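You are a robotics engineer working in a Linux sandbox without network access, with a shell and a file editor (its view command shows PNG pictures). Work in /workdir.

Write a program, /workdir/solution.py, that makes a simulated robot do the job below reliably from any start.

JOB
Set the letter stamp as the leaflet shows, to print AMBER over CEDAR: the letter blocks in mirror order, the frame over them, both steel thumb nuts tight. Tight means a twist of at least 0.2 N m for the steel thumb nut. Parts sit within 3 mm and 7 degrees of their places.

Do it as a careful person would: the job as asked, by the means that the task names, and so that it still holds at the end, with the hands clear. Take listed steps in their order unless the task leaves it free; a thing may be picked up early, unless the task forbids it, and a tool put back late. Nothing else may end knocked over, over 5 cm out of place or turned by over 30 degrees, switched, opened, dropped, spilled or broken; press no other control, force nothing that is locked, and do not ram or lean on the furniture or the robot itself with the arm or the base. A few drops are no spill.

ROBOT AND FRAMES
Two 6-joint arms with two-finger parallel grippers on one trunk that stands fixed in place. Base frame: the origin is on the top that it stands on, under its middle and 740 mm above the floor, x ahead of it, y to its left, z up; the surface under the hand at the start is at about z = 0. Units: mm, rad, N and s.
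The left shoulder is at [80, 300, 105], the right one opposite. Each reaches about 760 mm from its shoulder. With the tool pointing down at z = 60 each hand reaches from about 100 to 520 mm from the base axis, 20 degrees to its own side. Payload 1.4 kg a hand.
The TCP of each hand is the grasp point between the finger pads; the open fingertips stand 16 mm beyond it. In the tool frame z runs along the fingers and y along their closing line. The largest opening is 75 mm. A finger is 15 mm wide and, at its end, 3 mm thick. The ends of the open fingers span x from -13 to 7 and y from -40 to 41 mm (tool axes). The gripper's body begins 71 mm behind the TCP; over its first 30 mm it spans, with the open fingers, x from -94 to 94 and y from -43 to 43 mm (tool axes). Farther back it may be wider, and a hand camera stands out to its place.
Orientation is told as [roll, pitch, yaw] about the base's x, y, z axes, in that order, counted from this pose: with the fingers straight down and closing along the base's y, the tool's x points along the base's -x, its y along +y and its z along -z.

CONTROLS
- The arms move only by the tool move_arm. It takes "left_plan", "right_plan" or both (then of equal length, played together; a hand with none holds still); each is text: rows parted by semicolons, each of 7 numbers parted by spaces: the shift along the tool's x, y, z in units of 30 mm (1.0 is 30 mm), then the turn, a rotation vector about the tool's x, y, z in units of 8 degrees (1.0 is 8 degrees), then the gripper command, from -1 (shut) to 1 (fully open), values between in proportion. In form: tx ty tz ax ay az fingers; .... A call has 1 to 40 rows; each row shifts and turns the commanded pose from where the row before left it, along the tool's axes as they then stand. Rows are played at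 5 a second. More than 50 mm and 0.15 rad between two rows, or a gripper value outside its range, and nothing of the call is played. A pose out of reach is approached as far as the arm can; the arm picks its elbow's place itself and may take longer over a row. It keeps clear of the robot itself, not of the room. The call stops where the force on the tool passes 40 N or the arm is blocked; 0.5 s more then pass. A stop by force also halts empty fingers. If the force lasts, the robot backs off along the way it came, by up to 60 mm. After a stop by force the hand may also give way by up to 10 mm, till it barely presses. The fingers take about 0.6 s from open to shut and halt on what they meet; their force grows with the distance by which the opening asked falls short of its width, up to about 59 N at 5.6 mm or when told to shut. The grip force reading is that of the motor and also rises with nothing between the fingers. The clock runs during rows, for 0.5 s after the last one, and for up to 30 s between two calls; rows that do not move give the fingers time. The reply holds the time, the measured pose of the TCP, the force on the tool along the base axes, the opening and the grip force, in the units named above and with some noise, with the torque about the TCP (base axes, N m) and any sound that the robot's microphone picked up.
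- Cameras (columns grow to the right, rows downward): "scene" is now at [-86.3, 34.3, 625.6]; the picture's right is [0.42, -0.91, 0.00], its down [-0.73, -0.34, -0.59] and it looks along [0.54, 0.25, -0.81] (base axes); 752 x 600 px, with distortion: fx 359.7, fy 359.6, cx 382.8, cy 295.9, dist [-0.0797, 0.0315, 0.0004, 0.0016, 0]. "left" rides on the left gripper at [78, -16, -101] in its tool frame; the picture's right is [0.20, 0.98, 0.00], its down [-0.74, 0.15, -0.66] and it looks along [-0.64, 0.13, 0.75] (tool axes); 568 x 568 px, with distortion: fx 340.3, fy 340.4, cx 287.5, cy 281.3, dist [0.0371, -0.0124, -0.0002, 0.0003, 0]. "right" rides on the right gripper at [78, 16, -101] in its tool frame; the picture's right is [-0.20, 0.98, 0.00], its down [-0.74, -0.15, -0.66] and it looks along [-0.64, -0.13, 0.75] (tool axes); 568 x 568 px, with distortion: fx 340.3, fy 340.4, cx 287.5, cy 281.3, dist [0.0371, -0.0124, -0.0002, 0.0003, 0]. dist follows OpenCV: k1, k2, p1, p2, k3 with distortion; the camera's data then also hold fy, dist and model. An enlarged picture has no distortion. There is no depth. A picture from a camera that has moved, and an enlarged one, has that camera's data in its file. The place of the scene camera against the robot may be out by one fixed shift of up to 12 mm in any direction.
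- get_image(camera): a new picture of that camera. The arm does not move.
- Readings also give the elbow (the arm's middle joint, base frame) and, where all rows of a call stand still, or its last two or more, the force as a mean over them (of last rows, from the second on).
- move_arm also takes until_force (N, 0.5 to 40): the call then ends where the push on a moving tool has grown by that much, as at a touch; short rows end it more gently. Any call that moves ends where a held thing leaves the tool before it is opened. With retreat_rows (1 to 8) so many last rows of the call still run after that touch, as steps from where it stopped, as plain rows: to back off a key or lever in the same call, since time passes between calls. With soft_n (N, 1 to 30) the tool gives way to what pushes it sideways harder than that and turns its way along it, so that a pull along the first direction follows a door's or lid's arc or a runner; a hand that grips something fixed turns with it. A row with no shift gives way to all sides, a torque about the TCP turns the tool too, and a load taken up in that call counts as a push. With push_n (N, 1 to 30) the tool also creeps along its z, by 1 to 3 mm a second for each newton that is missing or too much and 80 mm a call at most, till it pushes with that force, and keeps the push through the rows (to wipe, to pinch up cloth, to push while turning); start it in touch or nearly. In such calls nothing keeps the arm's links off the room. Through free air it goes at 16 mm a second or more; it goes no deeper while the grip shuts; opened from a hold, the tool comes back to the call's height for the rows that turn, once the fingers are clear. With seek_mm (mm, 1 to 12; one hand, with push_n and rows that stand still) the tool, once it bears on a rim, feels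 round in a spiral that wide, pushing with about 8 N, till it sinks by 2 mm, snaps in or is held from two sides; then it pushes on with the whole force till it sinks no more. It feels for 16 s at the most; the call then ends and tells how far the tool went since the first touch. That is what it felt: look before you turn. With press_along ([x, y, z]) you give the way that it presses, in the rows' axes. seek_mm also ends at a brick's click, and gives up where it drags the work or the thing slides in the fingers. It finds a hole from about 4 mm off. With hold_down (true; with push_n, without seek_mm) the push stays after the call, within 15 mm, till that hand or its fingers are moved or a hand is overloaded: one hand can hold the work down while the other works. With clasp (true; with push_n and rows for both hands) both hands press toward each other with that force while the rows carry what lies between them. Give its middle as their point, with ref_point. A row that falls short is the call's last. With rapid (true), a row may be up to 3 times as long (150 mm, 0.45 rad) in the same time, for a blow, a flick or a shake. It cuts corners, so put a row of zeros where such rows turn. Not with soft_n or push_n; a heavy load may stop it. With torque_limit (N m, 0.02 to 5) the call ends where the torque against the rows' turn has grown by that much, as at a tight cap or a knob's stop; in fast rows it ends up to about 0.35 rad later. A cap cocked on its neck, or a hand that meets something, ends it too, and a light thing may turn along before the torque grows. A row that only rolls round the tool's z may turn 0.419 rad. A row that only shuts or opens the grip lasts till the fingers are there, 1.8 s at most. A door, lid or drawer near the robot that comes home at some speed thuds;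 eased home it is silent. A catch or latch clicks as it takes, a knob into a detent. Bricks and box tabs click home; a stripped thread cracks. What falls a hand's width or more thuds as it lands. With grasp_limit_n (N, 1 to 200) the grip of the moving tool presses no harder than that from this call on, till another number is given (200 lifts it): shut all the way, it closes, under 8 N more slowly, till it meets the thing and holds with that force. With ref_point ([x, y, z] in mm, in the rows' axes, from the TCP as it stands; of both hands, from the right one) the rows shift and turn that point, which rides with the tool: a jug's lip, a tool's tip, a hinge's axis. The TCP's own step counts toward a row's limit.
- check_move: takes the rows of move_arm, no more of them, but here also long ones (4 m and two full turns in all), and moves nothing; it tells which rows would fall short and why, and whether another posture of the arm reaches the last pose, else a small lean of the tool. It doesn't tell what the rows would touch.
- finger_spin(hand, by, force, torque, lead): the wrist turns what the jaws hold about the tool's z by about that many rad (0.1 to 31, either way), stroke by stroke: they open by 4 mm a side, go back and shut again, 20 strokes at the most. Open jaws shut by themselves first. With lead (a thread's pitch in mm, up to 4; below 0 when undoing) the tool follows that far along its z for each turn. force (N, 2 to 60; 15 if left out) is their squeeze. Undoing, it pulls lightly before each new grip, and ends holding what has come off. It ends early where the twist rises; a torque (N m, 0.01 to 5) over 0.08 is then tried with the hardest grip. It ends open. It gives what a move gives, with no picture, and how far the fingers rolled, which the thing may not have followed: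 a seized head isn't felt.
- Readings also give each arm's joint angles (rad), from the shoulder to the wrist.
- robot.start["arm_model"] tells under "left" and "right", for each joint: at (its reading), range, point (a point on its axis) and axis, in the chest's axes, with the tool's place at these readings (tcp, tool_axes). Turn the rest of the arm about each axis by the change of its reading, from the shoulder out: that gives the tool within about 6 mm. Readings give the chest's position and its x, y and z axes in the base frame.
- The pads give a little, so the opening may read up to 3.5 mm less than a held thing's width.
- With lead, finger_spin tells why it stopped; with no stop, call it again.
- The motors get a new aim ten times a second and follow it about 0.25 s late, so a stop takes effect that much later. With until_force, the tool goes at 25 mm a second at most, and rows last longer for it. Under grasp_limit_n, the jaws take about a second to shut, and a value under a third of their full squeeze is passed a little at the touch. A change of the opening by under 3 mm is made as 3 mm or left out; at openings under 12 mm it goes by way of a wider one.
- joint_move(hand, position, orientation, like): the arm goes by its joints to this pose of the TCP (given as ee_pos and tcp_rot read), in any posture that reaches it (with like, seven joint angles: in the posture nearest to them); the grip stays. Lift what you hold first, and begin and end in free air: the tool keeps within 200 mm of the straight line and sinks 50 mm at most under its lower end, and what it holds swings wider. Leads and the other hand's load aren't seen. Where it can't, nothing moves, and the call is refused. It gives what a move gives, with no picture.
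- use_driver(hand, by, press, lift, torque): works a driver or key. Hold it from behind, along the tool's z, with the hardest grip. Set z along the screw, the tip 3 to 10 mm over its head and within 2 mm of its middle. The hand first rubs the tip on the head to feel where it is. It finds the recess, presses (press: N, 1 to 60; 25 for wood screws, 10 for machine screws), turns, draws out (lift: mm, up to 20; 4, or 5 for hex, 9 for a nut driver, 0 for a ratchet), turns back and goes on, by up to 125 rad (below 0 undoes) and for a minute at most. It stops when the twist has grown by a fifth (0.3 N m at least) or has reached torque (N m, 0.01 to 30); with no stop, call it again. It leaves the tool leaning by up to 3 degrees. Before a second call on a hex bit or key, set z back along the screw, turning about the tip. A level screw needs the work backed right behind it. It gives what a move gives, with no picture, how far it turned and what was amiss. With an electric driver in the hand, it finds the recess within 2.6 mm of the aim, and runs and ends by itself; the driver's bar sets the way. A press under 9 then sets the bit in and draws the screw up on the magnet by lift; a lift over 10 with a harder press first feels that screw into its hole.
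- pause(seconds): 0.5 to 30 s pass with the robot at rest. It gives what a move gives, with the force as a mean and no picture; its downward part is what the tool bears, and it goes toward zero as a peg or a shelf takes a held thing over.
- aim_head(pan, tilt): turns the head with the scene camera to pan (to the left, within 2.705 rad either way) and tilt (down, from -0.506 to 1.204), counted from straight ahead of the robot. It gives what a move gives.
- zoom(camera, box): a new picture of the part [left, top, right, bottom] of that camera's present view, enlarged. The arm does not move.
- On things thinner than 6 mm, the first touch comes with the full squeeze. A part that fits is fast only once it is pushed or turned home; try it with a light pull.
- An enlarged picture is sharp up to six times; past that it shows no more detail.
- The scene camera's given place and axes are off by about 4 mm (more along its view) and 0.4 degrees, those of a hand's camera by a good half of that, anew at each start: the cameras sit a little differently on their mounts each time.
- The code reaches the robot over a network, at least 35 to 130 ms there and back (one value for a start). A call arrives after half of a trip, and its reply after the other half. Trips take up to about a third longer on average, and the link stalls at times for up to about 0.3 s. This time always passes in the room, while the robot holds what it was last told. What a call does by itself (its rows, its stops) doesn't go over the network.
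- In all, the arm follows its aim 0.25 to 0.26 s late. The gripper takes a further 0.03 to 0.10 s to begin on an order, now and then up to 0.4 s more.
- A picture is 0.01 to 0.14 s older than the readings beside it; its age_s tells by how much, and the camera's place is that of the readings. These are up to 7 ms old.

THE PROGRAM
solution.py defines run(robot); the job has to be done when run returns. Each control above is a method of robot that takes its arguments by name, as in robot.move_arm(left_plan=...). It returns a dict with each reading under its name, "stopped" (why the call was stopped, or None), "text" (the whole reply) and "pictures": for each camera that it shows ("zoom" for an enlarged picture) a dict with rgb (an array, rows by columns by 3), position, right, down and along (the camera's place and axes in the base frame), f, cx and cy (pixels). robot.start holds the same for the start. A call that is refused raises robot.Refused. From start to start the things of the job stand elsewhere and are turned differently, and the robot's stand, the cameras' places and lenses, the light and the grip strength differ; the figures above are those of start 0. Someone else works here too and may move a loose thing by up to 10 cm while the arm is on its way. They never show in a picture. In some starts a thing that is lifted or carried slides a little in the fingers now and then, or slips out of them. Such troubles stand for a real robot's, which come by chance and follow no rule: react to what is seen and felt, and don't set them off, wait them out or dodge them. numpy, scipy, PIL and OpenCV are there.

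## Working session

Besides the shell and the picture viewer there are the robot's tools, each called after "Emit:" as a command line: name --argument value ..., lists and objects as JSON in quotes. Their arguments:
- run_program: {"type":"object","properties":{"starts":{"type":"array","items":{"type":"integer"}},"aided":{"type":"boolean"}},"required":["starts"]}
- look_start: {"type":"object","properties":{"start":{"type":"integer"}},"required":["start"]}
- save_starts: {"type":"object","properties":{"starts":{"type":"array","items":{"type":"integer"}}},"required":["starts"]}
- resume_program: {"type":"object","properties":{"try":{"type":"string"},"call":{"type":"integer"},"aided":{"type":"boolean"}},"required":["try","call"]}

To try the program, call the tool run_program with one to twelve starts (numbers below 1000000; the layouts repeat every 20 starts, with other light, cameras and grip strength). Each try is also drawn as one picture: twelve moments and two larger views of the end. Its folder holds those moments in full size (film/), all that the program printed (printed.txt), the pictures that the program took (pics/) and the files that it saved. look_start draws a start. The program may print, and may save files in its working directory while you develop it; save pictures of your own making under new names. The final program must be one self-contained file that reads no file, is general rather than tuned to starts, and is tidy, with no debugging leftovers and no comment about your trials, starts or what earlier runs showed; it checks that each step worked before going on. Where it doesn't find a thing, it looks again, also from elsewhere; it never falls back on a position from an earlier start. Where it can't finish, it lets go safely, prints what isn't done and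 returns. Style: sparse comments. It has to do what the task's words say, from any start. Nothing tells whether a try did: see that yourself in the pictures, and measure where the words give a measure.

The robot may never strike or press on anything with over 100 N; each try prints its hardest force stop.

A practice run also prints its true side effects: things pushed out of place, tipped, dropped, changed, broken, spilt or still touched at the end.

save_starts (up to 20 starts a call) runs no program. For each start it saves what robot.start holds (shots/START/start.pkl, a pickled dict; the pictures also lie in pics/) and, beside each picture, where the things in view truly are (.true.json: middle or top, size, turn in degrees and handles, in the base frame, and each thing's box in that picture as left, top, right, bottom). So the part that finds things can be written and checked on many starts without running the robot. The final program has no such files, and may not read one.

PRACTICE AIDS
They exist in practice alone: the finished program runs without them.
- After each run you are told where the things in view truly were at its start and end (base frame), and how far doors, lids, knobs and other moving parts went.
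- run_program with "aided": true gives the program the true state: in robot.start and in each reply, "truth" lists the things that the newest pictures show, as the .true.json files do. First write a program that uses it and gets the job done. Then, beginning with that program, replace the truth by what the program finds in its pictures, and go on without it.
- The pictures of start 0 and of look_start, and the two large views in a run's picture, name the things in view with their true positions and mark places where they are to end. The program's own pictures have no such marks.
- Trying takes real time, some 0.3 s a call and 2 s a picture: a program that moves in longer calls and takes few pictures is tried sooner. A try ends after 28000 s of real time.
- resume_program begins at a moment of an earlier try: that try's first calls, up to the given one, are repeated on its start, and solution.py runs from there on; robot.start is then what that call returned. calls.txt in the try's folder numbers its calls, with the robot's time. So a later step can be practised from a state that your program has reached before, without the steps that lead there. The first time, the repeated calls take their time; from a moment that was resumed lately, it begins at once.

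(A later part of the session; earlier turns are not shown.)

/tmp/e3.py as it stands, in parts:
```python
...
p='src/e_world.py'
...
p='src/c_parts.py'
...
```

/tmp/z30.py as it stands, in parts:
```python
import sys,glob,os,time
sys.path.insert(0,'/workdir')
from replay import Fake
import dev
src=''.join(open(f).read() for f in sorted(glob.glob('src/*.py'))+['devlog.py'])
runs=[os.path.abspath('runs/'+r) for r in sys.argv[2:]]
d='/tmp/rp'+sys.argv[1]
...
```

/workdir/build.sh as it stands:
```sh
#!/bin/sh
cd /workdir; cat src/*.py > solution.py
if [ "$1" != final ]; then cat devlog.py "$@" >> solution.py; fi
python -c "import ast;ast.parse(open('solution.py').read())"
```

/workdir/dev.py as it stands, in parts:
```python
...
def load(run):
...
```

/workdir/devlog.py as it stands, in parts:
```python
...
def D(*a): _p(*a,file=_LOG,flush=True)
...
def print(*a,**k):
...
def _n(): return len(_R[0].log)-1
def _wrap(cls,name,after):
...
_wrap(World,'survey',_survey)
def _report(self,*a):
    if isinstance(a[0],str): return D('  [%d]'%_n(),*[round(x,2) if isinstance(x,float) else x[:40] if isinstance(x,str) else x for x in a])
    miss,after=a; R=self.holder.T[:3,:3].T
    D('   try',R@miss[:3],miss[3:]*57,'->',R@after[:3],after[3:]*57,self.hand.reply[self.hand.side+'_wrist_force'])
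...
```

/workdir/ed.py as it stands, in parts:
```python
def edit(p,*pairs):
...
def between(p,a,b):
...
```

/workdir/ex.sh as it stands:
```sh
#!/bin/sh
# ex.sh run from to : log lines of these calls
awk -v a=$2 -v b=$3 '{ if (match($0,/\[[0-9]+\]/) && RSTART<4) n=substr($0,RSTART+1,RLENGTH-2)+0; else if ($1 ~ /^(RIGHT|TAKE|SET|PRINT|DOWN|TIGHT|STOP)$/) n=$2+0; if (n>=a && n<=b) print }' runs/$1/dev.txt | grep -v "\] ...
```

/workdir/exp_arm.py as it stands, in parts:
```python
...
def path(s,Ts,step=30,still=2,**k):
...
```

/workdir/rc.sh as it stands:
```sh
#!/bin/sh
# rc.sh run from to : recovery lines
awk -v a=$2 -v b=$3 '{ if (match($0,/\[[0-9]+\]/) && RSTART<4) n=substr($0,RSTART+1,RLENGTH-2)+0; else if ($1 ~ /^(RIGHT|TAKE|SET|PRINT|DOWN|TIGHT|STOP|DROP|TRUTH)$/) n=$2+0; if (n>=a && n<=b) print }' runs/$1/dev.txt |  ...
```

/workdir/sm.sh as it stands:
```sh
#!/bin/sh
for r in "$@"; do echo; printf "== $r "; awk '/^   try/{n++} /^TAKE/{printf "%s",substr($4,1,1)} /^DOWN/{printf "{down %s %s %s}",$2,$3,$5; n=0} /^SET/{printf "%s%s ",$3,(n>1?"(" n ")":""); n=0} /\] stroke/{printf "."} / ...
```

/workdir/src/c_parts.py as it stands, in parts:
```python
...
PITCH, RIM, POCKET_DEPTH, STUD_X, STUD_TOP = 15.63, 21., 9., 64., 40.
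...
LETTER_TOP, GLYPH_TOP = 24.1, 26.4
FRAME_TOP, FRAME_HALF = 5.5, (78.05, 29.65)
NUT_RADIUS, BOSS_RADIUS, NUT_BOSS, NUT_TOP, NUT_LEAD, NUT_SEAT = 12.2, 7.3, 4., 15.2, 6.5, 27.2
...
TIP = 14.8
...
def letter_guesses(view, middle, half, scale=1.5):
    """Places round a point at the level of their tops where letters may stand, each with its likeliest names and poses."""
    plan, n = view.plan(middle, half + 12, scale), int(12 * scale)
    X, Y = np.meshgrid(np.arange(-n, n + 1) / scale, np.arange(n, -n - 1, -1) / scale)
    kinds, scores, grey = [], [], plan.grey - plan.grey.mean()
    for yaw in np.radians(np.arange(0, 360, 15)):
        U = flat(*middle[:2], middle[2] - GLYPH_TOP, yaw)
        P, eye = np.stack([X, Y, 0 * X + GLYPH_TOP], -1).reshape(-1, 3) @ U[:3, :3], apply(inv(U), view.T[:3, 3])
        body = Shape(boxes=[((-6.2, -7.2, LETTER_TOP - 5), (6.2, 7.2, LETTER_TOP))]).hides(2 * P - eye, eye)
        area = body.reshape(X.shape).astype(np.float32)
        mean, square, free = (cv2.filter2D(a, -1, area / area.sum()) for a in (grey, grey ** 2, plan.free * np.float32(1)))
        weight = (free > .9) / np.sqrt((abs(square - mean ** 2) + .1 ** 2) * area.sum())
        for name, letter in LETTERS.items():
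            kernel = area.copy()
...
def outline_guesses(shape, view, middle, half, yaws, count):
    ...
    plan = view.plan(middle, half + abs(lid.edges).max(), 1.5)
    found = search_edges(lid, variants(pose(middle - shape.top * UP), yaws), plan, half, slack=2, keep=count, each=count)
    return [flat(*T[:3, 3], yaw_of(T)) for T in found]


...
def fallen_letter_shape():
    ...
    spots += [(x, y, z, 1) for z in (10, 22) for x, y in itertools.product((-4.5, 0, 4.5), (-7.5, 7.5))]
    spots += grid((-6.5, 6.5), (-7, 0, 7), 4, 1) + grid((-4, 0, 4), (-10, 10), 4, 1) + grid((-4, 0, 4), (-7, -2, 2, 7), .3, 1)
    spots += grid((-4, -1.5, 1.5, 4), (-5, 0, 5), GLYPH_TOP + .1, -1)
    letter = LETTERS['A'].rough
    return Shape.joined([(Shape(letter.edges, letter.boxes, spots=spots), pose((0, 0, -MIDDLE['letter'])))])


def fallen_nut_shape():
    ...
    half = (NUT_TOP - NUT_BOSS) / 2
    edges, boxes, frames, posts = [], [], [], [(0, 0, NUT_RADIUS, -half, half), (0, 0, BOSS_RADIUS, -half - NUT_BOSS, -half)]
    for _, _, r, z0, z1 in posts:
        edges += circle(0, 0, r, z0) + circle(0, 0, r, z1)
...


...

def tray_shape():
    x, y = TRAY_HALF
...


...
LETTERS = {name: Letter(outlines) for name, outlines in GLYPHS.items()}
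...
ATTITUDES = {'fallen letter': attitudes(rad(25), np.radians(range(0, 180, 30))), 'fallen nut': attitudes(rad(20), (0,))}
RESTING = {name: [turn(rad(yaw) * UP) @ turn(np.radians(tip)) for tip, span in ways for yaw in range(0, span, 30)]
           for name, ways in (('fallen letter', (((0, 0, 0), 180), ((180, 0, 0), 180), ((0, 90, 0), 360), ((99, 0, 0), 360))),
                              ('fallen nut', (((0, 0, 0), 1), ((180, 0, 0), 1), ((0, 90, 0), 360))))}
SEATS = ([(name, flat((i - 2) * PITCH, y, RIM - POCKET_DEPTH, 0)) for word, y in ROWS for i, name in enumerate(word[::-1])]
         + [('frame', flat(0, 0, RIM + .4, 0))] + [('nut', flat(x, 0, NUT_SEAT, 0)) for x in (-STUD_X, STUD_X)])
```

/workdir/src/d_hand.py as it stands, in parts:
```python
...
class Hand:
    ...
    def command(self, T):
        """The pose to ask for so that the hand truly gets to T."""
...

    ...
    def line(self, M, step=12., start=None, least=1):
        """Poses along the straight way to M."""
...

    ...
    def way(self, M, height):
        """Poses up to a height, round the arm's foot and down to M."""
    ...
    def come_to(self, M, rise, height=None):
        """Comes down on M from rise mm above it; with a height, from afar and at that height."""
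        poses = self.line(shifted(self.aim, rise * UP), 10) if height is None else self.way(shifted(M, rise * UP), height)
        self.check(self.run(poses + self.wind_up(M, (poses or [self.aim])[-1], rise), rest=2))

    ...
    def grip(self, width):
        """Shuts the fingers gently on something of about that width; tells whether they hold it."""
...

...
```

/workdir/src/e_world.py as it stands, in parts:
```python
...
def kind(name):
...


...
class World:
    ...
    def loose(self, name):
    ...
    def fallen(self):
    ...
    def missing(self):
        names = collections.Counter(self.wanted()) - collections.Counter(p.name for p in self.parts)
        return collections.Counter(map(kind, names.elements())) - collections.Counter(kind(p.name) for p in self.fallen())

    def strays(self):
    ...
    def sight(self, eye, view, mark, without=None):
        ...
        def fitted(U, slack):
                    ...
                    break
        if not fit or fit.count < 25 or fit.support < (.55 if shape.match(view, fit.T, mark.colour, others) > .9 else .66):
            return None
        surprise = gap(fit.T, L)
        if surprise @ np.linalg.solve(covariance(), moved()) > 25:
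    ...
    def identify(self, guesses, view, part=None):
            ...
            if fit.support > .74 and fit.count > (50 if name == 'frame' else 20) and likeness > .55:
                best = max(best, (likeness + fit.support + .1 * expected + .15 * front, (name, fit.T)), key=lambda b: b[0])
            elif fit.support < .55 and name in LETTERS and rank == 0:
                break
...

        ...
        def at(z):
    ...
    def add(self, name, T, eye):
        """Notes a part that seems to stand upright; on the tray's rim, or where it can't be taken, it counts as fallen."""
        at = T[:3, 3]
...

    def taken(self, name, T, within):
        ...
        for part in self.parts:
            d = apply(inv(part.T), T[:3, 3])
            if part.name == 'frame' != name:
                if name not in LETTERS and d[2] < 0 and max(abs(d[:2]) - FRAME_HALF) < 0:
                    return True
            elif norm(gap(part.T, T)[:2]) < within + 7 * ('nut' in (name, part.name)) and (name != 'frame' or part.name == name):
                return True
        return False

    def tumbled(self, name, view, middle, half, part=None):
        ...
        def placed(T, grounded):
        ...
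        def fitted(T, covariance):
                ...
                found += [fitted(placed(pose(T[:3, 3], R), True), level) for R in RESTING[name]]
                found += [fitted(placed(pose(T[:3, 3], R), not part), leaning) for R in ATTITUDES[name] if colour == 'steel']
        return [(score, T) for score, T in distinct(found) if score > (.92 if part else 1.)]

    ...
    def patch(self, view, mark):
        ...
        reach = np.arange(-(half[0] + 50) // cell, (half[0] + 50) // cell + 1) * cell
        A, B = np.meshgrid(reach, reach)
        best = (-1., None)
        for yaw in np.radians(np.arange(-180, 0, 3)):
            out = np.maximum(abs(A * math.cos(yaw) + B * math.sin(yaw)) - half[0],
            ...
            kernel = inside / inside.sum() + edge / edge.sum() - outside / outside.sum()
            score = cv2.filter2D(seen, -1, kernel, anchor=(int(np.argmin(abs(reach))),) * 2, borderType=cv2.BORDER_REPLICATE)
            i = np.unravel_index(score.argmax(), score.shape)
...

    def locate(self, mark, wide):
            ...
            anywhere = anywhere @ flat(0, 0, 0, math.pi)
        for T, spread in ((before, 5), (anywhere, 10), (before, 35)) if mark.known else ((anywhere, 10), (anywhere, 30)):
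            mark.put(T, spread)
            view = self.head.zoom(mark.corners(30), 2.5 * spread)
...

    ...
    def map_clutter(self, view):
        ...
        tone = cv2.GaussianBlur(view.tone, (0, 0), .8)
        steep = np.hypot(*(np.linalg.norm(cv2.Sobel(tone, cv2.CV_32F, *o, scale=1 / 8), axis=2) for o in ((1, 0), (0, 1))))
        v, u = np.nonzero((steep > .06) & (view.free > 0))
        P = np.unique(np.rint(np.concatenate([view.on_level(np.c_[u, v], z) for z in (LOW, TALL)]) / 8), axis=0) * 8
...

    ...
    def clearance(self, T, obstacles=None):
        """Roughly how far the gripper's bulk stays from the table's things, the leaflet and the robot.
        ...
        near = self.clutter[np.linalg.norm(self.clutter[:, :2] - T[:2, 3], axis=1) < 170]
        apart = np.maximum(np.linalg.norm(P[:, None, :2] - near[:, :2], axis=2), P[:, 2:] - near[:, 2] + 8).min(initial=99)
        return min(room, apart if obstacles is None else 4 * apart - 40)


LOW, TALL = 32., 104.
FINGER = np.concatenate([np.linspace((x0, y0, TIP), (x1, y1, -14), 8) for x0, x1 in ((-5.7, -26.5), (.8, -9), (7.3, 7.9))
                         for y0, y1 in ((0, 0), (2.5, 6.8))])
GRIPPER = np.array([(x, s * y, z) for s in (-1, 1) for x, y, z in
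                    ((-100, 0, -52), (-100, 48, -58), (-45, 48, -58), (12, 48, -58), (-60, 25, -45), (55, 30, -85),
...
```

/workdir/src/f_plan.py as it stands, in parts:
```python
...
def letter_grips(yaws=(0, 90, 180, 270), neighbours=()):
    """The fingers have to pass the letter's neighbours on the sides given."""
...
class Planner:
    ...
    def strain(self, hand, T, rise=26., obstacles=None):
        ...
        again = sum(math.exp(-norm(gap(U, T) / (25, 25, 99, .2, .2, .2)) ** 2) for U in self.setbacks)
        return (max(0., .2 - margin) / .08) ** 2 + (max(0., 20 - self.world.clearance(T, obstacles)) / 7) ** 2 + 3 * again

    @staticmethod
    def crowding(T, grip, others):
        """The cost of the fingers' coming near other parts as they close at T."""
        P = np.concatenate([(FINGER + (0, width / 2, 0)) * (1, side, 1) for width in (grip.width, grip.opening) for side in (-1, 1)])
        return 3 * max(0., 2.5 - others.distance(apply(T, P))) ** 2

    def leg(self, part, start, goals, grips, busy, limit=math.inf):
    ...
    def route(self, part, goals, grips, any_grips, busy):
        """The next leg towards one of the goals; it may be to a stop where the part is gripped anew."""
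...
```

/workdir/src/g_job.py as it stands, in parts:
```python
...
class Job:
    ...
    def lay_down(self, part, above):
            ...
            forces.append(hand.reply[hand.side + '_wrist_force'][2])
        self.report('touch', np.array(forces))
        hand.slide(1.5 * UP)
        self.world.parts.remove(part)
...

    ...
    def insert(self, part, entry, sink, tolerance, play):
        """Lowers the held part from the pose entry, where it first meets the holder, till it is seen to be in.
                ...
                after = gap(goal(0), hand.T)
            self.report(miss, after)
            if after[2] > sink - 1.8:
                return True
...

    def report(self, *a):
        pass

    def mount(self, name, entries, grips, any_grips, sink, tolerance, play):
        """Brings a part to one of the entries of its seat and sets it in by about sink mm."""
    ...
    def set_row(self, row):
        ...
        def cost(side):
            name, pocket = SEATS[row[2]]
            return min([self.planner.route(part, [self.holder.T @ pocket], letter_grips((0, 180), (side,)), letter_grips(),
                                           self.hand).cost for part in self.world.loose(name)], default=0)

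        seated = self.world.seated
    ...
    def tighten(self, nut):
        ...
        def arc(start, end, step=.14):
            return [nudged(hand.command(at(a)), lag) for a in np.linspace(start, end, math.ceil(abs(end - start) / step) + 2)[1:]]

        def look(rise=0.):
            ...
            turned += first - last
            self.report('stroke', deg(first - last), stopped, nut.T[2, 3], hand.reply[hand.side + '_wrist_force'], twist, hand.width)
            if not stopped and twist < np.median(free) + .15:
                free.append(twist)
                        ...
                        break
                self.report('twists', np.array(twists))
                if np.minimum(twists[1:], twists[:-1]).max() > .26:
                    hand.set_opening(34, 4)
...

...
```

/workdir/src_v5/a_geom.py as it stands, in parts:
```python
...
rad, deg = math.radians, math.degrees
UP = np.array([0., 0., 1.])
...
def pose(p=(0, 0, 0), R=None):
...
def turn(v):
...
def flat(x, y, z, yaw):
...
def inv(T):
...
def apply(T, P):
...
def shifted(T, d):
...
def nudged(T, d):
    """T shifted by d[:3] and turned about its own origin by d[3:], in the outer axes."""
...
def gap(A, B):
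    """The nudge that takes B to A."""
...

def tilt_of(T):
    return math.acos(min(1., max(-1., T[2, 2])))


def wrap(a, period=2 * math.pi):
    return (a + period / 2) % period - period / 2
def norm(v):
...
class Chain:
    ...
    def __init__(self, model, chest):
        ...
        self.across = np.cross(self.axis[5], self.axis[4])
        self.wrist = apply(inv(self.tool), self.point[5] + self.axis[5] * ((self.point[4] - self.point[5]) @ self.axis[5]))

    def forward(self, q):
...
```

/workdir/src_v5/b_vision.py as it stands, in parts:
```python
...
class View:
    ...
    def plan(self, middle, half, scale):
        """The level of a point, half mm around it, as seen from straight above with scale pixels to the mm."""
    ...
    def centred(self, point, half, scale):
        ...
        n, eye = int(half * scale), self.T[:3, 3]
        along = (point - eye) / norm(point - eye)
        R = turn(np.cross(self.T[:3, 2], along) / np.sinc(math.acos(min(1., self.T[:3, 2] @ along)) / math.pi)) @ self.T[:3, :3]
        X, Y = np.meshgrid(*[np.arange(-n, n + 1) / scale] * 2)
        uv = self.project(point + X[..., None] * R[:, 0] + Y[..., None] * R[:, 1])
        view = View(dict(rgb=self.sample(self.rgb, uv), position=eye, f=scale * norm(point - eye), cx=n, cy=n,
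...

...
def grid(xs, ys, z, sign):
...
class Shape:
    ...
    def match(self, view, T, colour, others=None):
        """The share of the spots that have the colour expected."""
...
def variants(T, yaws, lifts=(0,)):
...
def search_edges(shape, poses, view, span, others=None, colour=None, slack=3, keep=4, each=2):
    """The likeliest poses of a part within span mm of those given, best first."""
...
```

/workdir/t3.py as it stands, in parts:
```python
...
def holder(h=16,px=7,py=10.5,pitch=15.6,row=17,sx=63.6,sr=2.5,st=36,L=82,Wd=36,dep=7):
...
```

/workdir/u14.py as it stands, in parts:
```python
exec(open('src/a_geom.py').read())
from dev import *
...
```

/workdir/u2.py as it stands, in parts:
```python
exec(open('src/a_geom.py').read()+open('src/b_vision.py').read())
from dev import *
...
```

```bash
cd /workdir && cp -r src src_v6 && cat > /tmp/e1.py <<'EOF'
import sys; sys.path.insert(0,'/workdir')
from ed import *
edit('src/a_geom.py',
('''def tilt_of(T):
    return math.acos(min(1., max(-1., T[2, 2])))


''',''),
('''        self.wrist = apply(inv(self.tool), self.point[5] + self.axis[5] * ((self.point[4] - self.point[5]) @ self.axis[5]))
''','''        wrist = self.point[5] + self.axis[5] * ((self.point[4] - self.point[5]) @ self.axis[5])
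        self.wrist = apply(inv(self.tool), wrist)
'''))
edit('src/b_vision.py',
('''        along = (point - eye) / norm(point - eye)
        R = turn(np.cross(self.T[:3, 2], along) / np.sinc(math.acos(min(1., self.T[:3, 2] @ along)) / math.pi)) @ self.T[:3, :3]
''','''        along = (point - eye) / norm(point - eye)
        angle = math.acos(min(1., self.T[:3, 2] @ along))
        R = turn(np.cross(self.T[:3, 2], along) / np.sinc(angle / math.pi)) @ self.T[:3, :3]
'''))
edit('src/c_parts.py',
('''"""Places round a point at the level of their tops where letters may stand, each with its likeliest names and poses."""''',
 '''"""Where letters may stand round a point at the level of their tops, each with its likeliest names and poses."""'''),
('''        mean, square, free = (cv2.filter2D(a, -1, area / area.sum()) for a in (grey, grey ** 2, plan.free * np.float32(1)))
''','''        mean, square, free = (cv2.filter2D(a, -1, area / area.sum()) for a in (grey, grey ** 2, np.float32(plan.free)))
'''),
('''    found = search_edges(lid, variants(pose(middle - shape.top * UP), yaws), plan, half, slack=2, keep=count, each=count)
''','''    poses = variants(pose(middle - shape.top * UP), yaws)
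    found = search_edges(lid, poses, plan, half, slack=2, keep=count, each=count)
'''),
('''    spots += grid((-6.5, 6.5), (-7, 0, 7), 4, 1) + grid((-4, 0, 4), (-10, 10), 4, 1) + grid((-4, 0, 4), (-7, -2, 2, 7), .3, 1)
    spots += grid((-4, -1.5, 1.5, 4), (-5, 0, 5), GLYPH_TOP + .1, -1)
''','''    spots += grid((-6.5, 6.5), (-7, 0, 7), 4, 1) + grid((-4, 0, 4), (-10, 10), 4, 1)
    spots += grid((-4, 0, 4), (-7, -2, 2, 7), .3, 1) + grid((-4, -1.5, 1.5, 4), (-5, 0, 5), GLYPH_TOP + .1, -1)
'''),
('''    edges, boxes, frames, posts = [], [], [], [(0, 0, NUT_RADIUS, -half, half), (0, 0, BOSS_RADIUS, -half - NUT_BOSS, -half)]
''','''    posts = [(0, 0, NUT_RADIUS, -half, half), (0, 0, BOSS_RADIUS, -half - NUT_BOSS, -half)]
    edges, boxes, frames = [], [], []
'''),
(between('src/c_parts.py',"RESTING = {","SEATS = ("),'''RESTING = {'fallen letter': lying(((0, 0, 0), 180), ((180, 0, 0), 180), ((0, 90, 0), 360), ((99, 0, 0), 360)),
           'fallen nut': lying(((0, 0, 0), 1), ((180, 0, 0), 1), ((0, 90, 0), 360))}
'''),
('''def tray_shape():''','''def lying(*ways):
    """Turns that tip a part onto a face and then turn it through a span about the upright, both in degrees."""
    return [turn(rad(yaw) * UP) @ turn(np.radians(tip)) for tip, span in ways for yaw in range(0, span, 30)]


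def tray_shape():'''),
('''SEATS = ([(name, flat((i - 2) * PITCH, y, RIM - POCKET_DEPTH, 0)) for word, y in ROWS for i, name in enumerate(word[::-1])]
         + [('frame', flat(0, 0, RIM + .4, 0))] + [('nut', flat(x, 0, NUT_SEAT, 0)) for x in (-STUD_X, STUD_X)])
''','''SEATS = [(name, flat((i - 2) * PITCH, y, RIM - POCKET_DEPTH, 0))
         for word, y in ROWS for i, name in enumerate(word[::-1])]
SEATS += [('frame', flat(0, 0, RIM + .4, 0))] + [('nut', flat(x, 0, NUT_SEAT, 0)) for x in (-STUD_X, STUD_X)]
'''))
edit('src/d_hand.py',
('''        poses = self.line(shifted(self.aim, rise * UP), 10) if height is None else self.way(shifted(M, rise * UP), height)
''','''        if height is None:
            poses = self.line(shifted(self.aim, rise * UP), 10)
        else:
            poses = self.way(shifted(M, rise * UP), height)
'''))
edit('src/e_world.py',
('''        return collections.Counter(map(kind, names.elements())) - collections.Counter(kind(p.name) for p in self.fallen())
''','''        fallen = collections.Counter(kind(p.name) for p in self.fallen())
        return collections.Counter(map(kind, names.elements())) - fallen
'''),
('''        if not fit or fit.count < 25 or fit.support < (.55 if shape.match(view, fit.T, mark.colour, others) > .9 else .66):
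            return None
''','''        if not fit or fit.count < 25:
            return None
        if fit.support < (.55 if shape.match(view, fit.T, mark.colour, others) > .9 else .66):
            return None
'''),
('''                best = max(best, (likeness + fit.support + .1 * expected + .15 * front, (name, fit.T)), key=lambda b: b[0])
''','''                score = likeness + fit.support + .1 * expected + .15 * front
                best = max(best, (score, (name, fit.T)), key=lambda b: b[0])
'''),
('''"""Notes a part that seems to stand upright; on the tray's rim, or where it can't be taken, it counts as fallen."""''',
 '''"""Notes a part that seems to stand; on the tray's rim, or where it can't be taken, it counts as fallen."""'''),
('''            d = apply(inv(part.T), T[:3, 3])
            if part.name == 'frame' != name:
                if name not in LETTERS and d[2] < 0 and max(abs(d[:2]) - FRAME_HALF) < 0:
                    return True
            elif norm(gap(part.T, T)[:2]) < within + 7 * ('nut' in (name, part.name)) and (name != 'frame' or part.name == name):
                return True
''','''            d, near = apply(inv(part.T), T[:3, 3]), within + 7 * ('nut' in (name, part.name))
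            if part.name == 'frame' != name:
                if name not in LETTERS and d[2] < 0 and max(abs(d[:2]) - FRAME_HALF) < 0:
                    return True
            elif norm(gap(part.T, T)[:2]) < near and (name != 'frame' or part.name == name):
                return True
'''),
('''                found += [fitted(placed(pose(T[:3, 3], R), not part), leaning) for R in ATTITUDES[name] if colour == 'steel']
''','''            if score > .5 and kind(name) == 'nut':
                found += [fitted(placed(pose(T[:3, 3], R), not part), leaning) for R in ATTITUDES[name]]
'''),
('''        A, B = np.meshgrid(reach, reach)
        best = (-1., None)
''','''        A, B = np.meshgrid(reach, reach)
        best, anchor = (-1., None), (int(np.argmin(abs(reach))),) * 2
'''),
('''anchor=(int(np.argmin(abs(reach))),) * 2, borderType''','''anchor=anchor, borderType'''),
('''        for T, spread in ((before, 5), (anywhere, 10), (before, 35)) if mark.known else ((anywhere, 10), (anywhere, 30)):
''','''        guesses = ((before, 5), (anywhere, 10), (before, 35)) if mark.known else ((anywhere, 10), (anywhere, 30))
        for T, spread in guesses:
'''),
('''        steep = np.hypot(*(np.linalg.norm(cv2.Sobel(tone, cv2.CV_32F, *o, scale=1 / 8), axis=2) for o in ((1, 0), (0, 1))))
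''','''        slopes = [cv2.Sobel(tone, cv2.CV_32F, *o, scale=1 / 8) for o in ((1, 0), (0, 1))]
        steep = np.linalg.norm(np.concatenate(slopes, 2), axis=2)
'''),
('''        apart = np.maximum(np.linalg.norm(P[:, None, :2] - near[:, :2], axis=2), P[:, 2:] - near[:, 2] + 8).min(initial=99)
''','''        beside, above = np.linalg.norm(P[:, None, :2] - near[:, :2], axis=2), P[:, 2:] - near[:, 2] + 8
        apart = np.maximum(beside, above).min(initial=99)
'''),
('''FINGER = np.concatenate([np.linspace((x0, y0, TIP), (x1, y1, -14), 8) for x0, x1 in ((-5.7, -26.5), (.8, -9), (7.3, 7.9))
                         for y0, y1 in ((0, 0), (2.5, 6.8))])
''','''FINGER = np.concatenate([np.linspace((x0, y0, TIP), (x1, y1, -14), 8)
                         for x0, x1 in ((-5.7, -26.5), (.8, -9), (7.3, 7.9)) for y0, y1 in ((0, 0), (2.5, 6.8))])
'''))
edit('src/f_plan.py',
('''        return (max(0., .2 - margin) / .08) ** 2 + (max(0., 20 - self.world.clearance(T, obstacles)) / 7) ** 2 + 3 * again
''','''        room = self.world.clearance(T, obstacles)
        return (max(0., .2 - margin) / .08) ** 2 + (max(0., 20 - room) / 7) ** 2 + 3 * again
'''),
('''        P = np.concatenate([(FINGER + (0, width / 2, 0)) * (1, side, 1) for width in (grip.width, grip.opening) for side in (-1, 1)])
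''','''        P = np.concatenate([(FINGER + (0, width / 2, 0)) * (1, side, 1)
                            for width in (grip.width, grip.opening) for side in (-1, 1)])
'''))
edit('src/g_job.py',
("        self.report('touch', np.array(forces))\n",""),
("            self.report(miss, after)\n",""),
('''    def report(self, *a):
        pass

''',''),
('''            return min([self.planner.route(part, [self.holder.T @ pocket], letter_grips((0, 180), (side,)), letter_grips(),
                                           self.hand).cost for part in self.world.loose(name)], default=0)
''','''            goals, grips = [self.holder.T @ pocket], letter_grips((0, 180), (side,))
            return min([self.planner.route(part, goals, grips, letter_grips(), self.hand).cost
                        for part in self.world.loose(name)], default=0)
'''),
('''            return [nudged(hand.command(at(a)), lag) for a in np.linspace(start, end, math.ceil(abs(end - start) / step) + 2)[1:]]
''','''            yaws = np.linspace(start, end, math.ceil(abs(end - start) / step) + 2)[1:]
            return [nudged(hand.command(at(yaw)), lag) for yaw in yaws]
'''),
('''            self.report('stroke', deg(first - last), stopped, nut.T[2, 3], hand.reply[hand.side + '_wrist_force'], twist, hand.width)
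''',''),
("                self.report('twists', np.array(twists))\n",""))
edit('devlog.py',
(between('devlog.py','def _report','_route='),'''def tilt_of(T): return math.acos(min(1., max(-1., T[2, 2])))
_IN=[None]
def _ran(s,r,poses,openings=None,rest=0,**o):
    f=s.reply[s.side+'_wrist_force']; t=s.reply[s.side+'_torque'][2]
    if 'torque_limit' in o: D('  [%d] stroke'%_n(),str(r)[:30],f,t,s.width)
    elif _IN[0]=='tighten' and rest==2 and len(poses)==1: D('  [%d] twist'%_n(),t)
    elif _IN[0]=='lay_down' and rest==2: D('  [%d] touch'%_n(),f[2])
_wrap(Hand,'run',_ran)
def _slid(s,r,d,step=6.,rest=0):
    if _IN[0]=='insert' and step==1.5 and np.ndim(d) and not isinstance(d,np.ndarray): D('   try',_n(),s.reply[s.side+'_wrist_force'])
_wrap(Hand,'slide',_slid)
def _inside(name):
    old=getattr(Job,name)
    def new(self,*a,**k):
        _IN[0]=name
        try: return old(self,*a,**k)
        finally: _IN[0]=None
    setattr(Job,name,new)
for _k in ('insert','tighten','lay_down'): _inside(_k)
'''))
EOF
python /tmp/e1.py && ./build.sh && awk 'length>120{print FILENAME":"FNR": "length}' src/*.py; grep -n "report" src/*.py; ./py /tmp/z30.py a 034_start39 034_start42; grep -n "tilt_of" bench.py multi.py replay.py dev.py | head
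```

```text
034_start39 17 {} A-0 A-0 B-0 C-0 D-0 E0 E-0 K-0 L-0 M-0 P-0 R0 R-0 T0 f180 13
034_start42 17 {} A-1 A-1 B1 C-0 D-0 E-1 E-0 K-1 L-1 M0 P-0 R-0 R-0 T-0 f0 15
```

```bash
cd /workdir && sed "s/^DROP_P=.*/DROP_P={'letter':0,'frame':1.,'nut':1.}/" x7.py > x8.py && ./build.sh x8.py && sed -n 228,233p runs/034_start39/calls.txt | cut -c1-120
```

```text
228 467.7 s move_arm
229 469.6 s move_arm
230 469.7 s zoom
231 471.2 s move_arm
232 472.4 s move_arm
233 473.5 s move_arm
```

Emit:
run_program --starts '[22,35]' --aided true

```text
start 22: the program ran to its end; ended at 1639 s after 745 calls; force stops 0; side effects: none; picture: runs/038_start22/film.png
truly, at the start (base frame, mm): brass letter holder middle [262.0, 91.0, 21.0], turned 94.0 degrees; letter a middle [406.0, 76.0, 19.0], turned -90.0 degrees; letter a middle [406.0, 34.0, 19.0], turned -90.0 degrees; letter b middle [406.0, -8.0, 19.0], turned -90.0 degrees; letter c middle [406.0, -50.0, 19.0], turned -90.0 degrees; letter d middle [406.0, -92.0, 19.0], turned -90.0 degrees; letter e middle [406.0, -134.0, 19.0], turned -90.0 degrees; letter e middle [406.0, -176.0, 19.0], turned -90.0 degrees; letter m middle [362.0, -8.0, 19.0], turned -90.0 degrees; letter r middle [362.0, -92.0, 19.0], turned -90.0 degrees; letter r middle [362.0, -134.0, 19.0], turned -90.0 degrees; locking frame middle [464.0, 10.0, 21.0], turned -90.0 degrees; steel thumb nut middle [464.0, -108.0, 14.0], turned 90.0 degrees; steel thumb nut middle [464.0, -166.0, 14.0], turned 90.0 degrees; mould pipe middle [433.0, -325.0, 50.0], turned -90.0 degrees; mould pipe middle [343.0, -325.0, 50.0], turned -90.0 degrees
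truly, at the end (base frame, mm): brass letter holder middle [262.0, 91.0, 21.0], turned 94.0 degrees; letter a middle [243.0, 121.0, 25.0], turned 94.0 degrees; letter a middle [281.0, 76.0, 25.0], turned 94.0 degrees; letter b middle [246.0, 90.0, 25.0], turned 95.0 degrees; letter c middle [277.0, 123.0, 25.0], turned 95.0 degrees; letter d middle [279.0, 92.0, 25.0], turned 95.0 degrees; letter e middle [278.0, 107.0, 25.0], turned 95.0 degrees; letter e middle [247.0, 74.0, 25.0], turned 95.0 degrees; letter m middle [245.0, 105.0, 25.0], turned 94.0 degrees; letter r middle [282.0, 61.0, 25.0], turned 95.0 degrees; letter r middle [248.0, 58.0, 25.0], turned 94.0 degrees; locking frame middle [262.0, 90.0, 24.0], turned -86.0 degrees; steel thumb nut middle [258.0, 155.0, 35.0], turned 22.0 degrees; steel thumb nut middle [267.0, 27.0, 35.0], turned 76.0 degrees; mould pipe middle [253.0, -325.0, 50.0], turned -90.0 degrees; cross divider middle [230.0, 343.0, 29.0], turned -93.0 degrees
Looking again: the right hand stopped: forced drop
Looking again: the right hand stopped: forced drop
Looking again: the right hand stopped: forced drop
Done: the stamp is set and both nuts are tight.
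calls 746 pics 285

start 35: the program ran to its end; ended at 2002 s after 938 calls; force stops 1, the hardest at 45 N; side effects: none; picture: runs/038_start35/film.png
truly, at the start (base frame, mm): brass letter holder middle [148.0, -1.0, 21.0], turned 107.0 degrees; letter a middle [380.0, 176.0, 19.0], turned -89.0 degrees; letter a middle [381.0, 134.0, 19.0], turned -89.0 degrees; letter b middle [381.0, 92.0, 19.0], turned -89.0 degrees; letter c middle [382.0, 50.0, 19.0], turned -89.0 degrees; letter d middle [382.0, 8.0, 19.0], turned -89.0 degrees; letter e middle [383.0, -34.0, 19.0], turned -89.0 degrees; letter e middle [384.0, -76.0, 19.0], turned -89.0 degrees; letter m middle [337.0, 91.0, 19.0], turned -89.0 degrees; letter r middle [338.0, 7.0, 19.0], turned -89.0 degrees; letter r middle [339.0, -35.0, 19.0], turned -89.0 degrees; locking frame middle [439.0, 111.0, 21.0], turned -89.0 degrees; steel thumb nut middle [441.0, -7.0, 14.0], turned 91.0 degrees; steel thumb nut middle [441.0, -65.0, 14.0], turned 91.0 degrees; mould pipe middle [433.0, -225.0, 50.0], turned -90.0 degrees; mould pipe middle [343.0, -225.0, 50.0], turned -90.0 degrees
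truly, at the end (base frame, mm): brass letter holder middle [149.0, -1.0, 21.0], turned 107.0 degrees; letter a middle [124.0, 23.0, 25.0], turned 107.0 degrees; letter a middle [170.0, -12.0, 25.0], turned 107.0 degrees; letter b middle [133.0, -6.0, 25.0], turned 106.0 degrees; letter c middle [156.0, 33.0, 25.0], turned 107.0 degrees; letter d middle [166.0, 4.0, 25.0], turned 107.0 degrees; letter e middle [137.0, -21.0, 25.0], turned 107.0 degrees; letter e middle [161.0, 19.0, 25.0], turned 106.0 degrees; letter m middle [128.0, 9.0, 25.0], turned 107.0 degrees; letter r middle [142.0, -36.0, 25.0], turned 107.0 degrees; letter r middle [174.0, -27.0, 25.0], turned 107.0 degrees; locking frame middle [149.0, -2.0, 24.0], turned -73.0 degrees; steel thumb nut middle [168.0, -63.0, 35.0], turned 91.0 degrees; steel thumb nut middle [131.0, 60.0, 35.0], turned -20.0 degrees; end cup middle [243.0, -310.0, 11.0], turned -90.0 degrees; mould pipe middle [253.0, -225.0, 50.0], turned -90.0 degrees
Looking again: the left hand stopped: stopped in row 6 (left hand): the force on the tool passed its limit at 45 N (the readi
Looking again: the left hand stopped: forced drop
Looking again: the right hand stopped: forced drop
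Looking again: the right hand stopped: forced drop
Looking again: the holder is not where it was
Done: the stamp is set and both nuts are tight.
calls 939 pics 363
```

```bash
cd /workdir; ./sm.sh 038_start22 038_start35 | cut -c1-200; ./rc.sh 038_start22 200 1000; echo; ./rc.sh 038_start35 0 1000 | grep -v "^SET"
```

```text
== 038_start22 lA(2) l{down 50 M 0.0}lM r{down 87 B 0.0}rB rE rR r{down 174 C 0.0}rC rE r{down 241 D 0.0}rD r{down 279 A 0.0}rA r{down 320 R 0.0}rR r
   PRINT 378 Looking again: the right hand stopped: forced drop
r
   PRINT 407 Looking again: the right hand stopped: forced drop
.............
     STOP 502 stopped in row 8 (right hand): the torque grew by the amount asked; the commanded pose is now the m
.T r
   PRINT 534 Looking again: the right hand stopped: forced drop
lnut ........................
     STOP 719 stopped in row 10 (left hand): the torque grew by the amount asked; the commanded pose is now the m
.T 
   PRINT 745 Done: the stamp is set and both nuts are tight.

== 038_start35 l{down 21 R 0.0}lR l{down 56 E 0.0}lE l{down 93 B 0.0}lB l{down 128 M 0.0}lM(2) lA l{down 195 R 0.0}lR lA l{down 254 D 0.0}lD rE(4) l{down 335 C 0.0}l
     STOP 359 stopped in row 6 (left hand): the force on the tool passed its limit at 45 N (the readings are from

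   PRINT 359 Looking again: the left hand stopped: stopped in row 6 (left hand): the force on the tool passed its
{down 370 C 0.3}lE(2) lC l
   PRINT 452 Looking again: the left hand stopped: forced drop
r
   PRINT 483 Looking again: the right hand stopped: forced drop
{down 494 nut 0.5}lnut ..................
     STOP 624 stopped in row 7 (left hand): the torque grew by the amount asked; the commanded pose is now the me
.T r
   PRINT 655 Looking again: the right hand stopped: forced drop
r
   PRINT 681 Looking again: the holder is not where it was
{down 692 nut 0.0}r{down 746 nut 7.1}rnut .......................
     STOP 901 stopped in row 4 (right hand): the torque grew by the amount asked; the commanded pose is now the m
.T 
   PRINT 938 Done: the stamp is set and both nuts are tight.

SET 210 C
SET 233 E
SET 271 D
SET 312 A
SET 348 R
DROP 378 frame [268.13 89.34 45]
PRINT 378 the right hand stopped: forced drop
TRUTH 390 []
DROP 407 nut [273.01 24.26 50]
PRINT 407 the right hand stopped: forced drop
TRUTH 419 []
 STOP 502 stopped in row 8 (right hand): the torque grew by the amount asked; the commanded pose is now the measured one cloc
DROP 534 nut [263.34 151.49 67]
PRINT 534 the right hand stopped: forced drop
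TRUTH 554 []
SET 577 nut
 STOP 719 stopped in row 10 (left hand): the torque grew by the amount asked; the commanded pose is now the measured one cloc
TRUTH 745 []
PRINT 745 Done: the stamp is set and both nuts are tight.

 STOP 359 stopped in row 6 (left hand): the force on the tool passed its limit at 45 N 
PRINT 359 the left hand stopped: stopped in row 6 (left hand): the force on the tool passed its limit at 45 N 
DROP 452 frame [140.49 4.05 28]
PRINT 452 the left hand stopped: forced drop
TRUTH 464 []
DROP 483 nut [159.51 -68.54 39]
PRINT 483 the right hand stopped: forced drop
TRUTH 494 [('b nut', [255, -354, 144], -13, 6)]
 STOP 624 stopped in row 7 (left hand): the torque grew by the amount asked; the commanded pose is now the measured one clock
DROP 655 nut [393.29 -25.73 50]
PRINT 655 the right hand stopped: forced drop
TRUTH 667 []
PRINT 681 the holder is not where it was
TRUTH 692 [('b nut', [253, -354, 152], -36, 15)]
 STOP 901 stopped in row 4 (right hand): the torque grew by the amount asked; the commanded pose is now the measured one cloc
TRUTH 936 []
PRINT 938 Done: the stamp is set and both nuts are tight.
```

```bash
cd /workdir && ./ex.sh 038_start35 285 392 150; python - <<'EOF'
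import pickle,numpy as np
log=pickle.load(open('/workdir/runs/038_start35/log.pkl','rb'))
for i in range(354,362):
    n,k,r=log[i]; print(i,n,len(k.get('left_plan','').split(';')),r.get('left_ee_pos'),r.get('left_tcp_rot'),r.get('left_wrist_force'),r.get('left_joint angles'))
print(log[359][2]['text'][:900])
EOF
cat multi.py | head -30
```

```text
 [286] sight right tray [9.24, -3.41, -2.84, 0.19, -2.09, 0.11]), 0.87, 185) 1.2
TAKE 286 E right lean 14
 [288] sight right tray [2.13, 2.4 , 0.37, 0.53, 0.24, 0.11]), 0.83, 147) 0.3
 [288] find E [1.14 0.3 -0. -0. 0. -0.4 ] 0.9
 [290] sight right tray [0.5 , 0.31, 0.78, 0.09, -0.02, -0.08]), 0.88, 154) 0.2
 [290] find E [-0.35 0.12 -0. 0. 0. 0.84] 0.9
 [290] settled [0.08 0.17 1.2 0.25 -0.08 0.86]
 [292] grip 14.0 True
 [293] sight right tray [1.47, 0.61, 0.48, 0.33, 0.3 , -0.05]), 0.86, 150) 0.2
 [294] in_hand E standing [-0.82 -0.64 0.16 -0.01 0.06 0.09] 0.89 64
 [298] sight right holder [3.24, 0.52, 14.44, -1.11, -0.2 , -0.51]), 0.79, 256) 0.7
 [299] sight right holder [-0.09, -0.11, 0.28, 0.23, 0.01, -0.02]), 0.78, 423) 0.5
 [299] in_hand E [0.11 0.05 0.03 0.04 0.25 0.01] 0.88 65
 [301] sight right holder [0.25, 0.16, 1.13, -0. , 0.12, -0.02]), 0.77, 422) 0.7
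 [301] in_hand E [0.15 0.08 0.01 0.06 0.31 0.02] 0.88 65
 [301] settled [0.14 -0.18 -2.59 0.01 0.19 0.05]
 try 302 [-0.9, 6.5, 9.9]
 [303] sight right holder [0.05, 0.26, 1.07, 0.01, 0.08, -0.02]), 0.77, 434) 0.7
 [303] in_hand E [0.14 0.11 0. 0.08 0.31 0.02] 0.88 50
 [305] sight right holder [-0.06, 0.05, 0.16, 0.04, 0.01, -0.06]), 0.78, 434) 0.7
 [305] in_hand E [0.14 0.12 -0.02 0.08 0.3 0.02] 0.88 50
 [307] sight right holder [-0.26, 0.12, 1.7 , -0.07, 0.05, 0.02]), 0.78, 426) 0.7
 [307] in_hand E [0.17 0.14 -0.04 0.07 0.29 0.02] 0.83 56
 [307] settled [-0.26 -0.53 0.29 0.16 0.13 -0.21]
 try 308 [-0.3, 6.4, 9.4]
 [309] sight right holder [0.19, 0.18, 0.97, -0.01, -0.01, -0.08]), 0.78, 432) 0.7
 [309] in_hand E [0.19 0.13 -0.08 0.05 0.28 0.01] 0.86 50
 [311] sight right holder [0.01, -0. , 0.1 , 0.03, 0.03, -0.07]), 0.78, 434) 0.6
 [311] in_hand E [0.19 0.14 -0.08 0.06 0.29 0. ] 0.87 50
 [313] sight right holder [-0.45, 0.3 , 1.49, -0.03, 0.04, 0.03]), 0.77, 431) 0.6
 [313] in_hand E [0.22 0.16 -0.12 0.03 0.27 0.01] 0.86 54
 [313] settled [0.09 -0.02 1.82 0.23 0.08 0.17]
 try 314 [-0.2, 5.5, 9.5]
 [315] sight right holder [0.19, 0.21, 0.27, -0.09, -0.02, -0.08]), 0.77, 430) 0.6
 [315] in_hand E [0.23 0.16 -0.15 0.02 0.27 0. ] 0.89 49
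 [317] sight right holder [0.29, 0.29, 0.27, -0.07, -0. , -0.08]), 0.8, 422) 0.6
 [317] in_hand E [0.25 0.17 -0.16 0.02 0.3 0. ] 0.84 51
 [319] sight right holder [-0.01, -0.28, 1.27, -0.07, 0.02, -0.04]), 0.76, 420) 0.7
 [319] in_hand E [0.27 0.21 -0.19 -0.01 0.28 -0. ] 0.85 67
 [319] settled [0.02 -0.5 -1.45 -0.1 -0.21 -0.07]
 try 320 [-0.1, 0.5, 1.1]
 [321] sight right holder [-0.2 , 0.64, 1.04, -0.1 , 0.05, -0.03]), 0.77, 419) 0.6
 [321] in_hand E [0.28 0.2 -0.2 -0.02 0.3 -0.01] 0.85 48
 [324] sight right holder [-0.89, 0.22, 2. , -0.1 , 0.02, 0.14]), 0.76, 419) 0.7
SET 324 E
 [327] sight left tray [0.28, 0.35, -0.54, 0.06, -0.15, 0.24]), 0.88, 367) 0.3
TAKE 327 C left lean 0
 [329] sight left tray [0.33, -0.09, 0.02, -0.24, -0.09, 0.03]), 0.92, 279) 0.1
 [329] find C [-0.21 -0.09 -0. -0. -0. -2.46] 0.8
 [331] sight left tray [-0.44, -0.51, -0.31, -0.44, -0.23, -0.12]), 0.96, 289) 0.2
 [331] find C [-0.16 -0. 0. -0. 0. 1.18] 0.9
 [331] settled [-0.3 0.64 0.16 0.02 -0.65 1.17]
 [333] grip 14.0 True
 [334] sight left tray [-0.01, -0.84, 0.21, -0.1 , 0.01, -0.09]), 0.97, 290) 0.2
 [335] in_hand C standing [-0.7 0.12 -0.04 0.04 0.07 -0.25] 0.88 57
DOWN 335 C slid 0.0
 [337] sight left tray [-0.11, 0.34, -0.59, 0.39, -0.45, 0.07]), 0.89, 275) 0.1
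 [338] in_hand C [0.13 0.03 -0.06 0.04 0.63 -0.02] 0.96 56
 [340] sight left tray [0.23, 0.03, 0.07, 0.08, -0.1 , 0.04]), 0.91, 278) 0.1
TAKE 343 C left lean 7
 [346] sight left tray [0.11, 0.31, -0.22, -0.07, -0.05, 0.05]), 0.86, 227) 0.1
 [346] find C [-0.12 -0.65 0. -0. 0. -0.4 ] 0.9
 [348] sight left tray [-0.17, -0.29, -0.21, -0.02, 0.02, -0.03]), 0.86, 229) 0.2
 [348] find C [-0.04 -0.02 -0. -0. -0. -0.6 ] 0.9
 [348] settled [0.14 0.49 -1.23 -0.07 -0.02 -0.61]
 [350] grip 14.0 True
 [351] sight left tray [-0.54, -0.45, 0.12, 0.01, -0.09, -0.12]), 0.86, 197) 0.2
 [352] in_hand C standing [0.16 0.11 -0.19 0.01 0.01 -0.1 ] 0.86 67
 [355] sight left holder [0.13, 0.27, 0.76, 0.16, 0.27, 0.04]), 0.93, 163) 0.1
 [356] sight left holder [0.07, -0.32, 0.08, -0.15, 0.26, -0. ]), 0.86, 261) 0.3
 [356] in_hand C [0.05 -0.08 0.03 0.02 0.31 -0.05] 0.91 67
 [358] sight left holder [-1.55, 3.16, -6.37, 0.95, 0.66, -0.07]), 0.91, 276) 0.5
 [358] in_hand C [0.11 -0.14 0.04 0.05 0.52 -0.08] 0.91 67
 [358] settled [0.01 -0.42 -14.88 0.62 0.51 0.13]
 STOP 359 stopped in row 6 (left hand): the force on the tool passed its limit at 45 N 
PRINT 359 Looking again: the left hand stopped: stopped in row 6 (left hand): the force on the tool passed its limit at 45 N 
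 [366] sight head tray [-1.28, 1.69, 2.05, 0.35, 0.02, 0.16]), 0.99, 210) 0.2
 [367] sight head holder [-1.8 , -1.29, 1.12, 0.16, 0.39, 0.11]), 0.82, 557) 1.2
 [368] gather CREBMARADfLPK {'letter': 1, 'nut': 2}
 [369] gather CREBMARADfLPKTnn {'letter': 1}
 [370] gather CREBMARADfLPKTnnE {}
 survey C(247.8,359.1,132.9,-169) R(131.5,-32.5,12.0,106) E(127.1,-17.5,12.0,106) B(122.7,-2.5,12.0,106) M(118.3,12.5,12.0,106) A(113.9,27.5,12.0,106)
DOWN 370 C slid 0.3
 [372] sight left tray [1.26, 0.68, 0.07, -0.22, 0.01, 0. ]), 0.9, 212) 0.1
 [373] in_hand C [0.15 -0.08 0.02 0.1 0.61 -0.11] 0.89 66
 [375] sight left tray [0.08, -0.01, 0.29, -0.08, -0.04, 0.01]), 0.89, 203) 0.2
TAKE 378 E left lean 21
 [380] sight left holder [0.53, -0.16, 0.24, 0.11, 0.14, -0.09]), 0.83, 182) 0.3
 [380] find E [0.19 -0.67 -0. -0. 0. -1.79] 1.0
 [382] sight left holder [-0.04, 0. , -0.15, 0.01, 0.1 , -0.07]), 0.85, 193) 0.2
 [382] find E [-0.25 -0.12 0. -0. -0. 2.79] 1.0
 [384] sight left holder [0.04, -0.11, 0.1 , -0. , 0.08, -0. ]), 0.86, 194) 0.2
 [384] find E [0.25 -0.16 -0. 0. 0. -2.01] 1.1
 [384] settled [0.49 -0.59 0.39 0.18 -0.21 -1.07]
 [386] grip 14.0 True
 [387] sight left holder [-0.48, -0.35, 0.27, -0.01, 0.09, -0.07]), 0.83, 155) 0.3
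 [388] in_hand E standing [-0.16 0.46 0.57 0.01 0.03 -0. ] 0.95 33
 [391] sight left holder [0.5 , 0.65, 0.12, 0. , 0.1 , 0.08]), 0.9, 191) 0.2
 [392] sight left holder [0.04, 0. , 0.18, -0.12, 0.2 , 0.01]), 0.92, 291) 0.2
 [392] in_hand E [0.17 -0.13 -0.07 0.07 0.29 -0.06] 0.88 65
354 move_arm 33 [141.7, 32.4, 72.8] [-0.042, -0.15, -1.201] [0.0, -0.7, 0.6] [1.246, 0.075, 0.0, 1.939, 0.976, 1.536, 0.045]
355 get_image 1 None None None None
356 zoom 1 None None None None
357 move_arm 14 [145.3, 35.5, 64.8] [-0.054, -0.15, -1.213] [-0.9, 0.4, 27.1] [1.225, 0.075, 0.0, 1.974, 0.941, 1.518, 0.012]
358 zoom 1 None None None None
359 move_arm 17 [146.0, 34.2, 69.1] [-0.054, -0.167, -1.213] [0.0, 1.8, 16.7] [1.225, 0.061, 0.0, 1.97, 0.941, 1.518, 0.012]
360 move_arm 3 [146.0, 34.2, 69.2] [-0.054, -0.167, -1.213] [-0.1, 1.3, 16.6] [1.225, 0.061, 0.0, 1.97, 0.941, 1.518, 0.012]
361 move_arm 2 [145.4, 35.7, 72.0] [-0.054, -0.155, -1.213] [-1.8, 2.8, -1.2] [1.225, 0.065, 0.0, 1.957, 0.963, 1.518, 0.012]
clock: 726.7
left_ee_pos: [146.0, 34.2, 69.1]
left_tcp_rot: [-0.054, -0.167, -1.213]
left_wrist_force: [0.0, 1.8, 16.7]
left_torque: [0.07, -0.03, 0.01]
left_width: 14.0
left_gripper_force: 49.8
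left_joint angles: [1.225, 0.061, 0.0, 1.97, 0.941, 1.518, 0.012]
left_elbow: [71.9, 266.0, 368.9]
right_ee_pos: [253.4, -353.1, 164.2]
right_tcp_rot: [-0.004, -0.098, -0.257]
right_wrist_force: [-0.1, 0.5, -0.4]
right_torque: [0.0, -0.01, 0.01]
right_width: 21.3
right_gripper_force: 0.1
right_joint angles: [-0.264, -0.182, 0.0, 1.822, 1.405, 1.574, -0.007]
right_elbow: [33.1, -293.1, 365.0]
left joints allow a turn about the tool's z of: [2.094, -2.094]
chest position: [-0.4, 0.1, 105.1]
chest axes: [[1.0, 0.0, 0.0001], [0.0, 1.0, 0.0], [-0.0001, 0.0, 1.0]]
head pan, tilt: [0.0, 1.0]
stops so far: 1, the hardest at 45 N
stopped in row 6 (left hand): the force on the tool passed its limit at 45 N
"""multi.py scale half cols run:idx ... (negative idx: no overlay)"""
from show import *
scale=float(sys.argv[1]); half=int(sys.argv[2]); cols=int(sys.argv[3]); ims=[]; run=None
for a in sys.argv[4:]:
    if ':' in a: run,a=a.split(':')
    ims.append(show('runs/'+run,abs(int(a)),scale,half,int(a)>0))
sheet(ims,'/tmp/a.png',cols,[a[-6:] for a in sys.argv[4:]])
```

```bash
cd /workdir && grep -n "\[324\]\|\[367\]" runs/038_start35/dev.txt | cut -c1-170; grep "survey" runs/038_start35/dev.txt | sed -n 2p | cut -c1-700; ./py multi.py 1.0 250 3 038_start35:-301 -321 -324 324 -356 -367
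```

```text
319:  [324] sight right holder (array([-0.89,  0.22,  2.  , -0.1 ,  0.02,  0.14]), 0.76, 419) 0.7
320:  [324] seat 8 E True [ 0.11  0.12  0.6  -0.19  0.67  0.18] 0.95 113 0.77
354:  [367] sight head holder (array([-1.8 , -1.29,  1.12,  0.16,  0.39,  0.11]), 0.82, 557) 1.2
355:  [367] seat 0 R True [ 0.14  0.22  0.33 -0.05  0.05 -0.28] 0.99 88 0.93
356:  [367] seat 1 E True [ 0.05  0.16  0.14 -0.08  0.03 -0.37] 0.98 89 0.97
357:  [367] seat 2 B True [ 0.14 -0.23  0.43  0.22  0.16  0.04] 0.96 95 0.92
358:  [367] seat 3 M True [ 0.01  0.14  0.03 -0.06  0.07 -0.12] 0.98 103 0.84
359:  [367] seat 4 A True [ 0.08 -0.14  0.09  0.28  0.16  0.35] 0.96 78 0.87
360:  [367] seat 5 R True [-0.01 -0.14  0.05  0.21 -0.07 -0.39] 0.97 89 0.89
361:  [367] seat 6 A True [-0.03 -0.14  0.07  0.2  -0.11 -0.21] 1.0 80 0.88
362:  [367] seat 7 D True [ 0.18  0.4   0.5  -0.08 -0.03 -0.07] 0.95 96 0.92
363:  [367] seat 9 C False [ 0.04  0.22  0.32  0.13  0.02 -0.04] 0.73 79 0.45
  survey C(247.8,359.1,132.9,-169) R(131.5,-32.5,12.0,106) E(127.1,-17.5,12.0,106) B(122.7,-2.5,12.0,106) M(118.3,12.5,12.0,106) A(113.9,27.5,12.0,106) R(164.2,-22.9,12.0,106) A(159.8,-7.9,12.0,106) D(155.4,7.1,12.0,106) frame(430.6,113.5,18.2,90) L(328.3,136.7,6.2,-90) P(328.9,52.6,6.2,-90) K(328.1,178.8,6.2,-90) T(329.6,-73.4,6.2,-89) nut(431.8,-62.7,6.2,0) nut(431.6,-4.6,6.2,-0) E(146.9,37.5,12.0,106) holder(139.1,2.3,0.0,106) tray(383.8,53.2,0.0,-90)
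```

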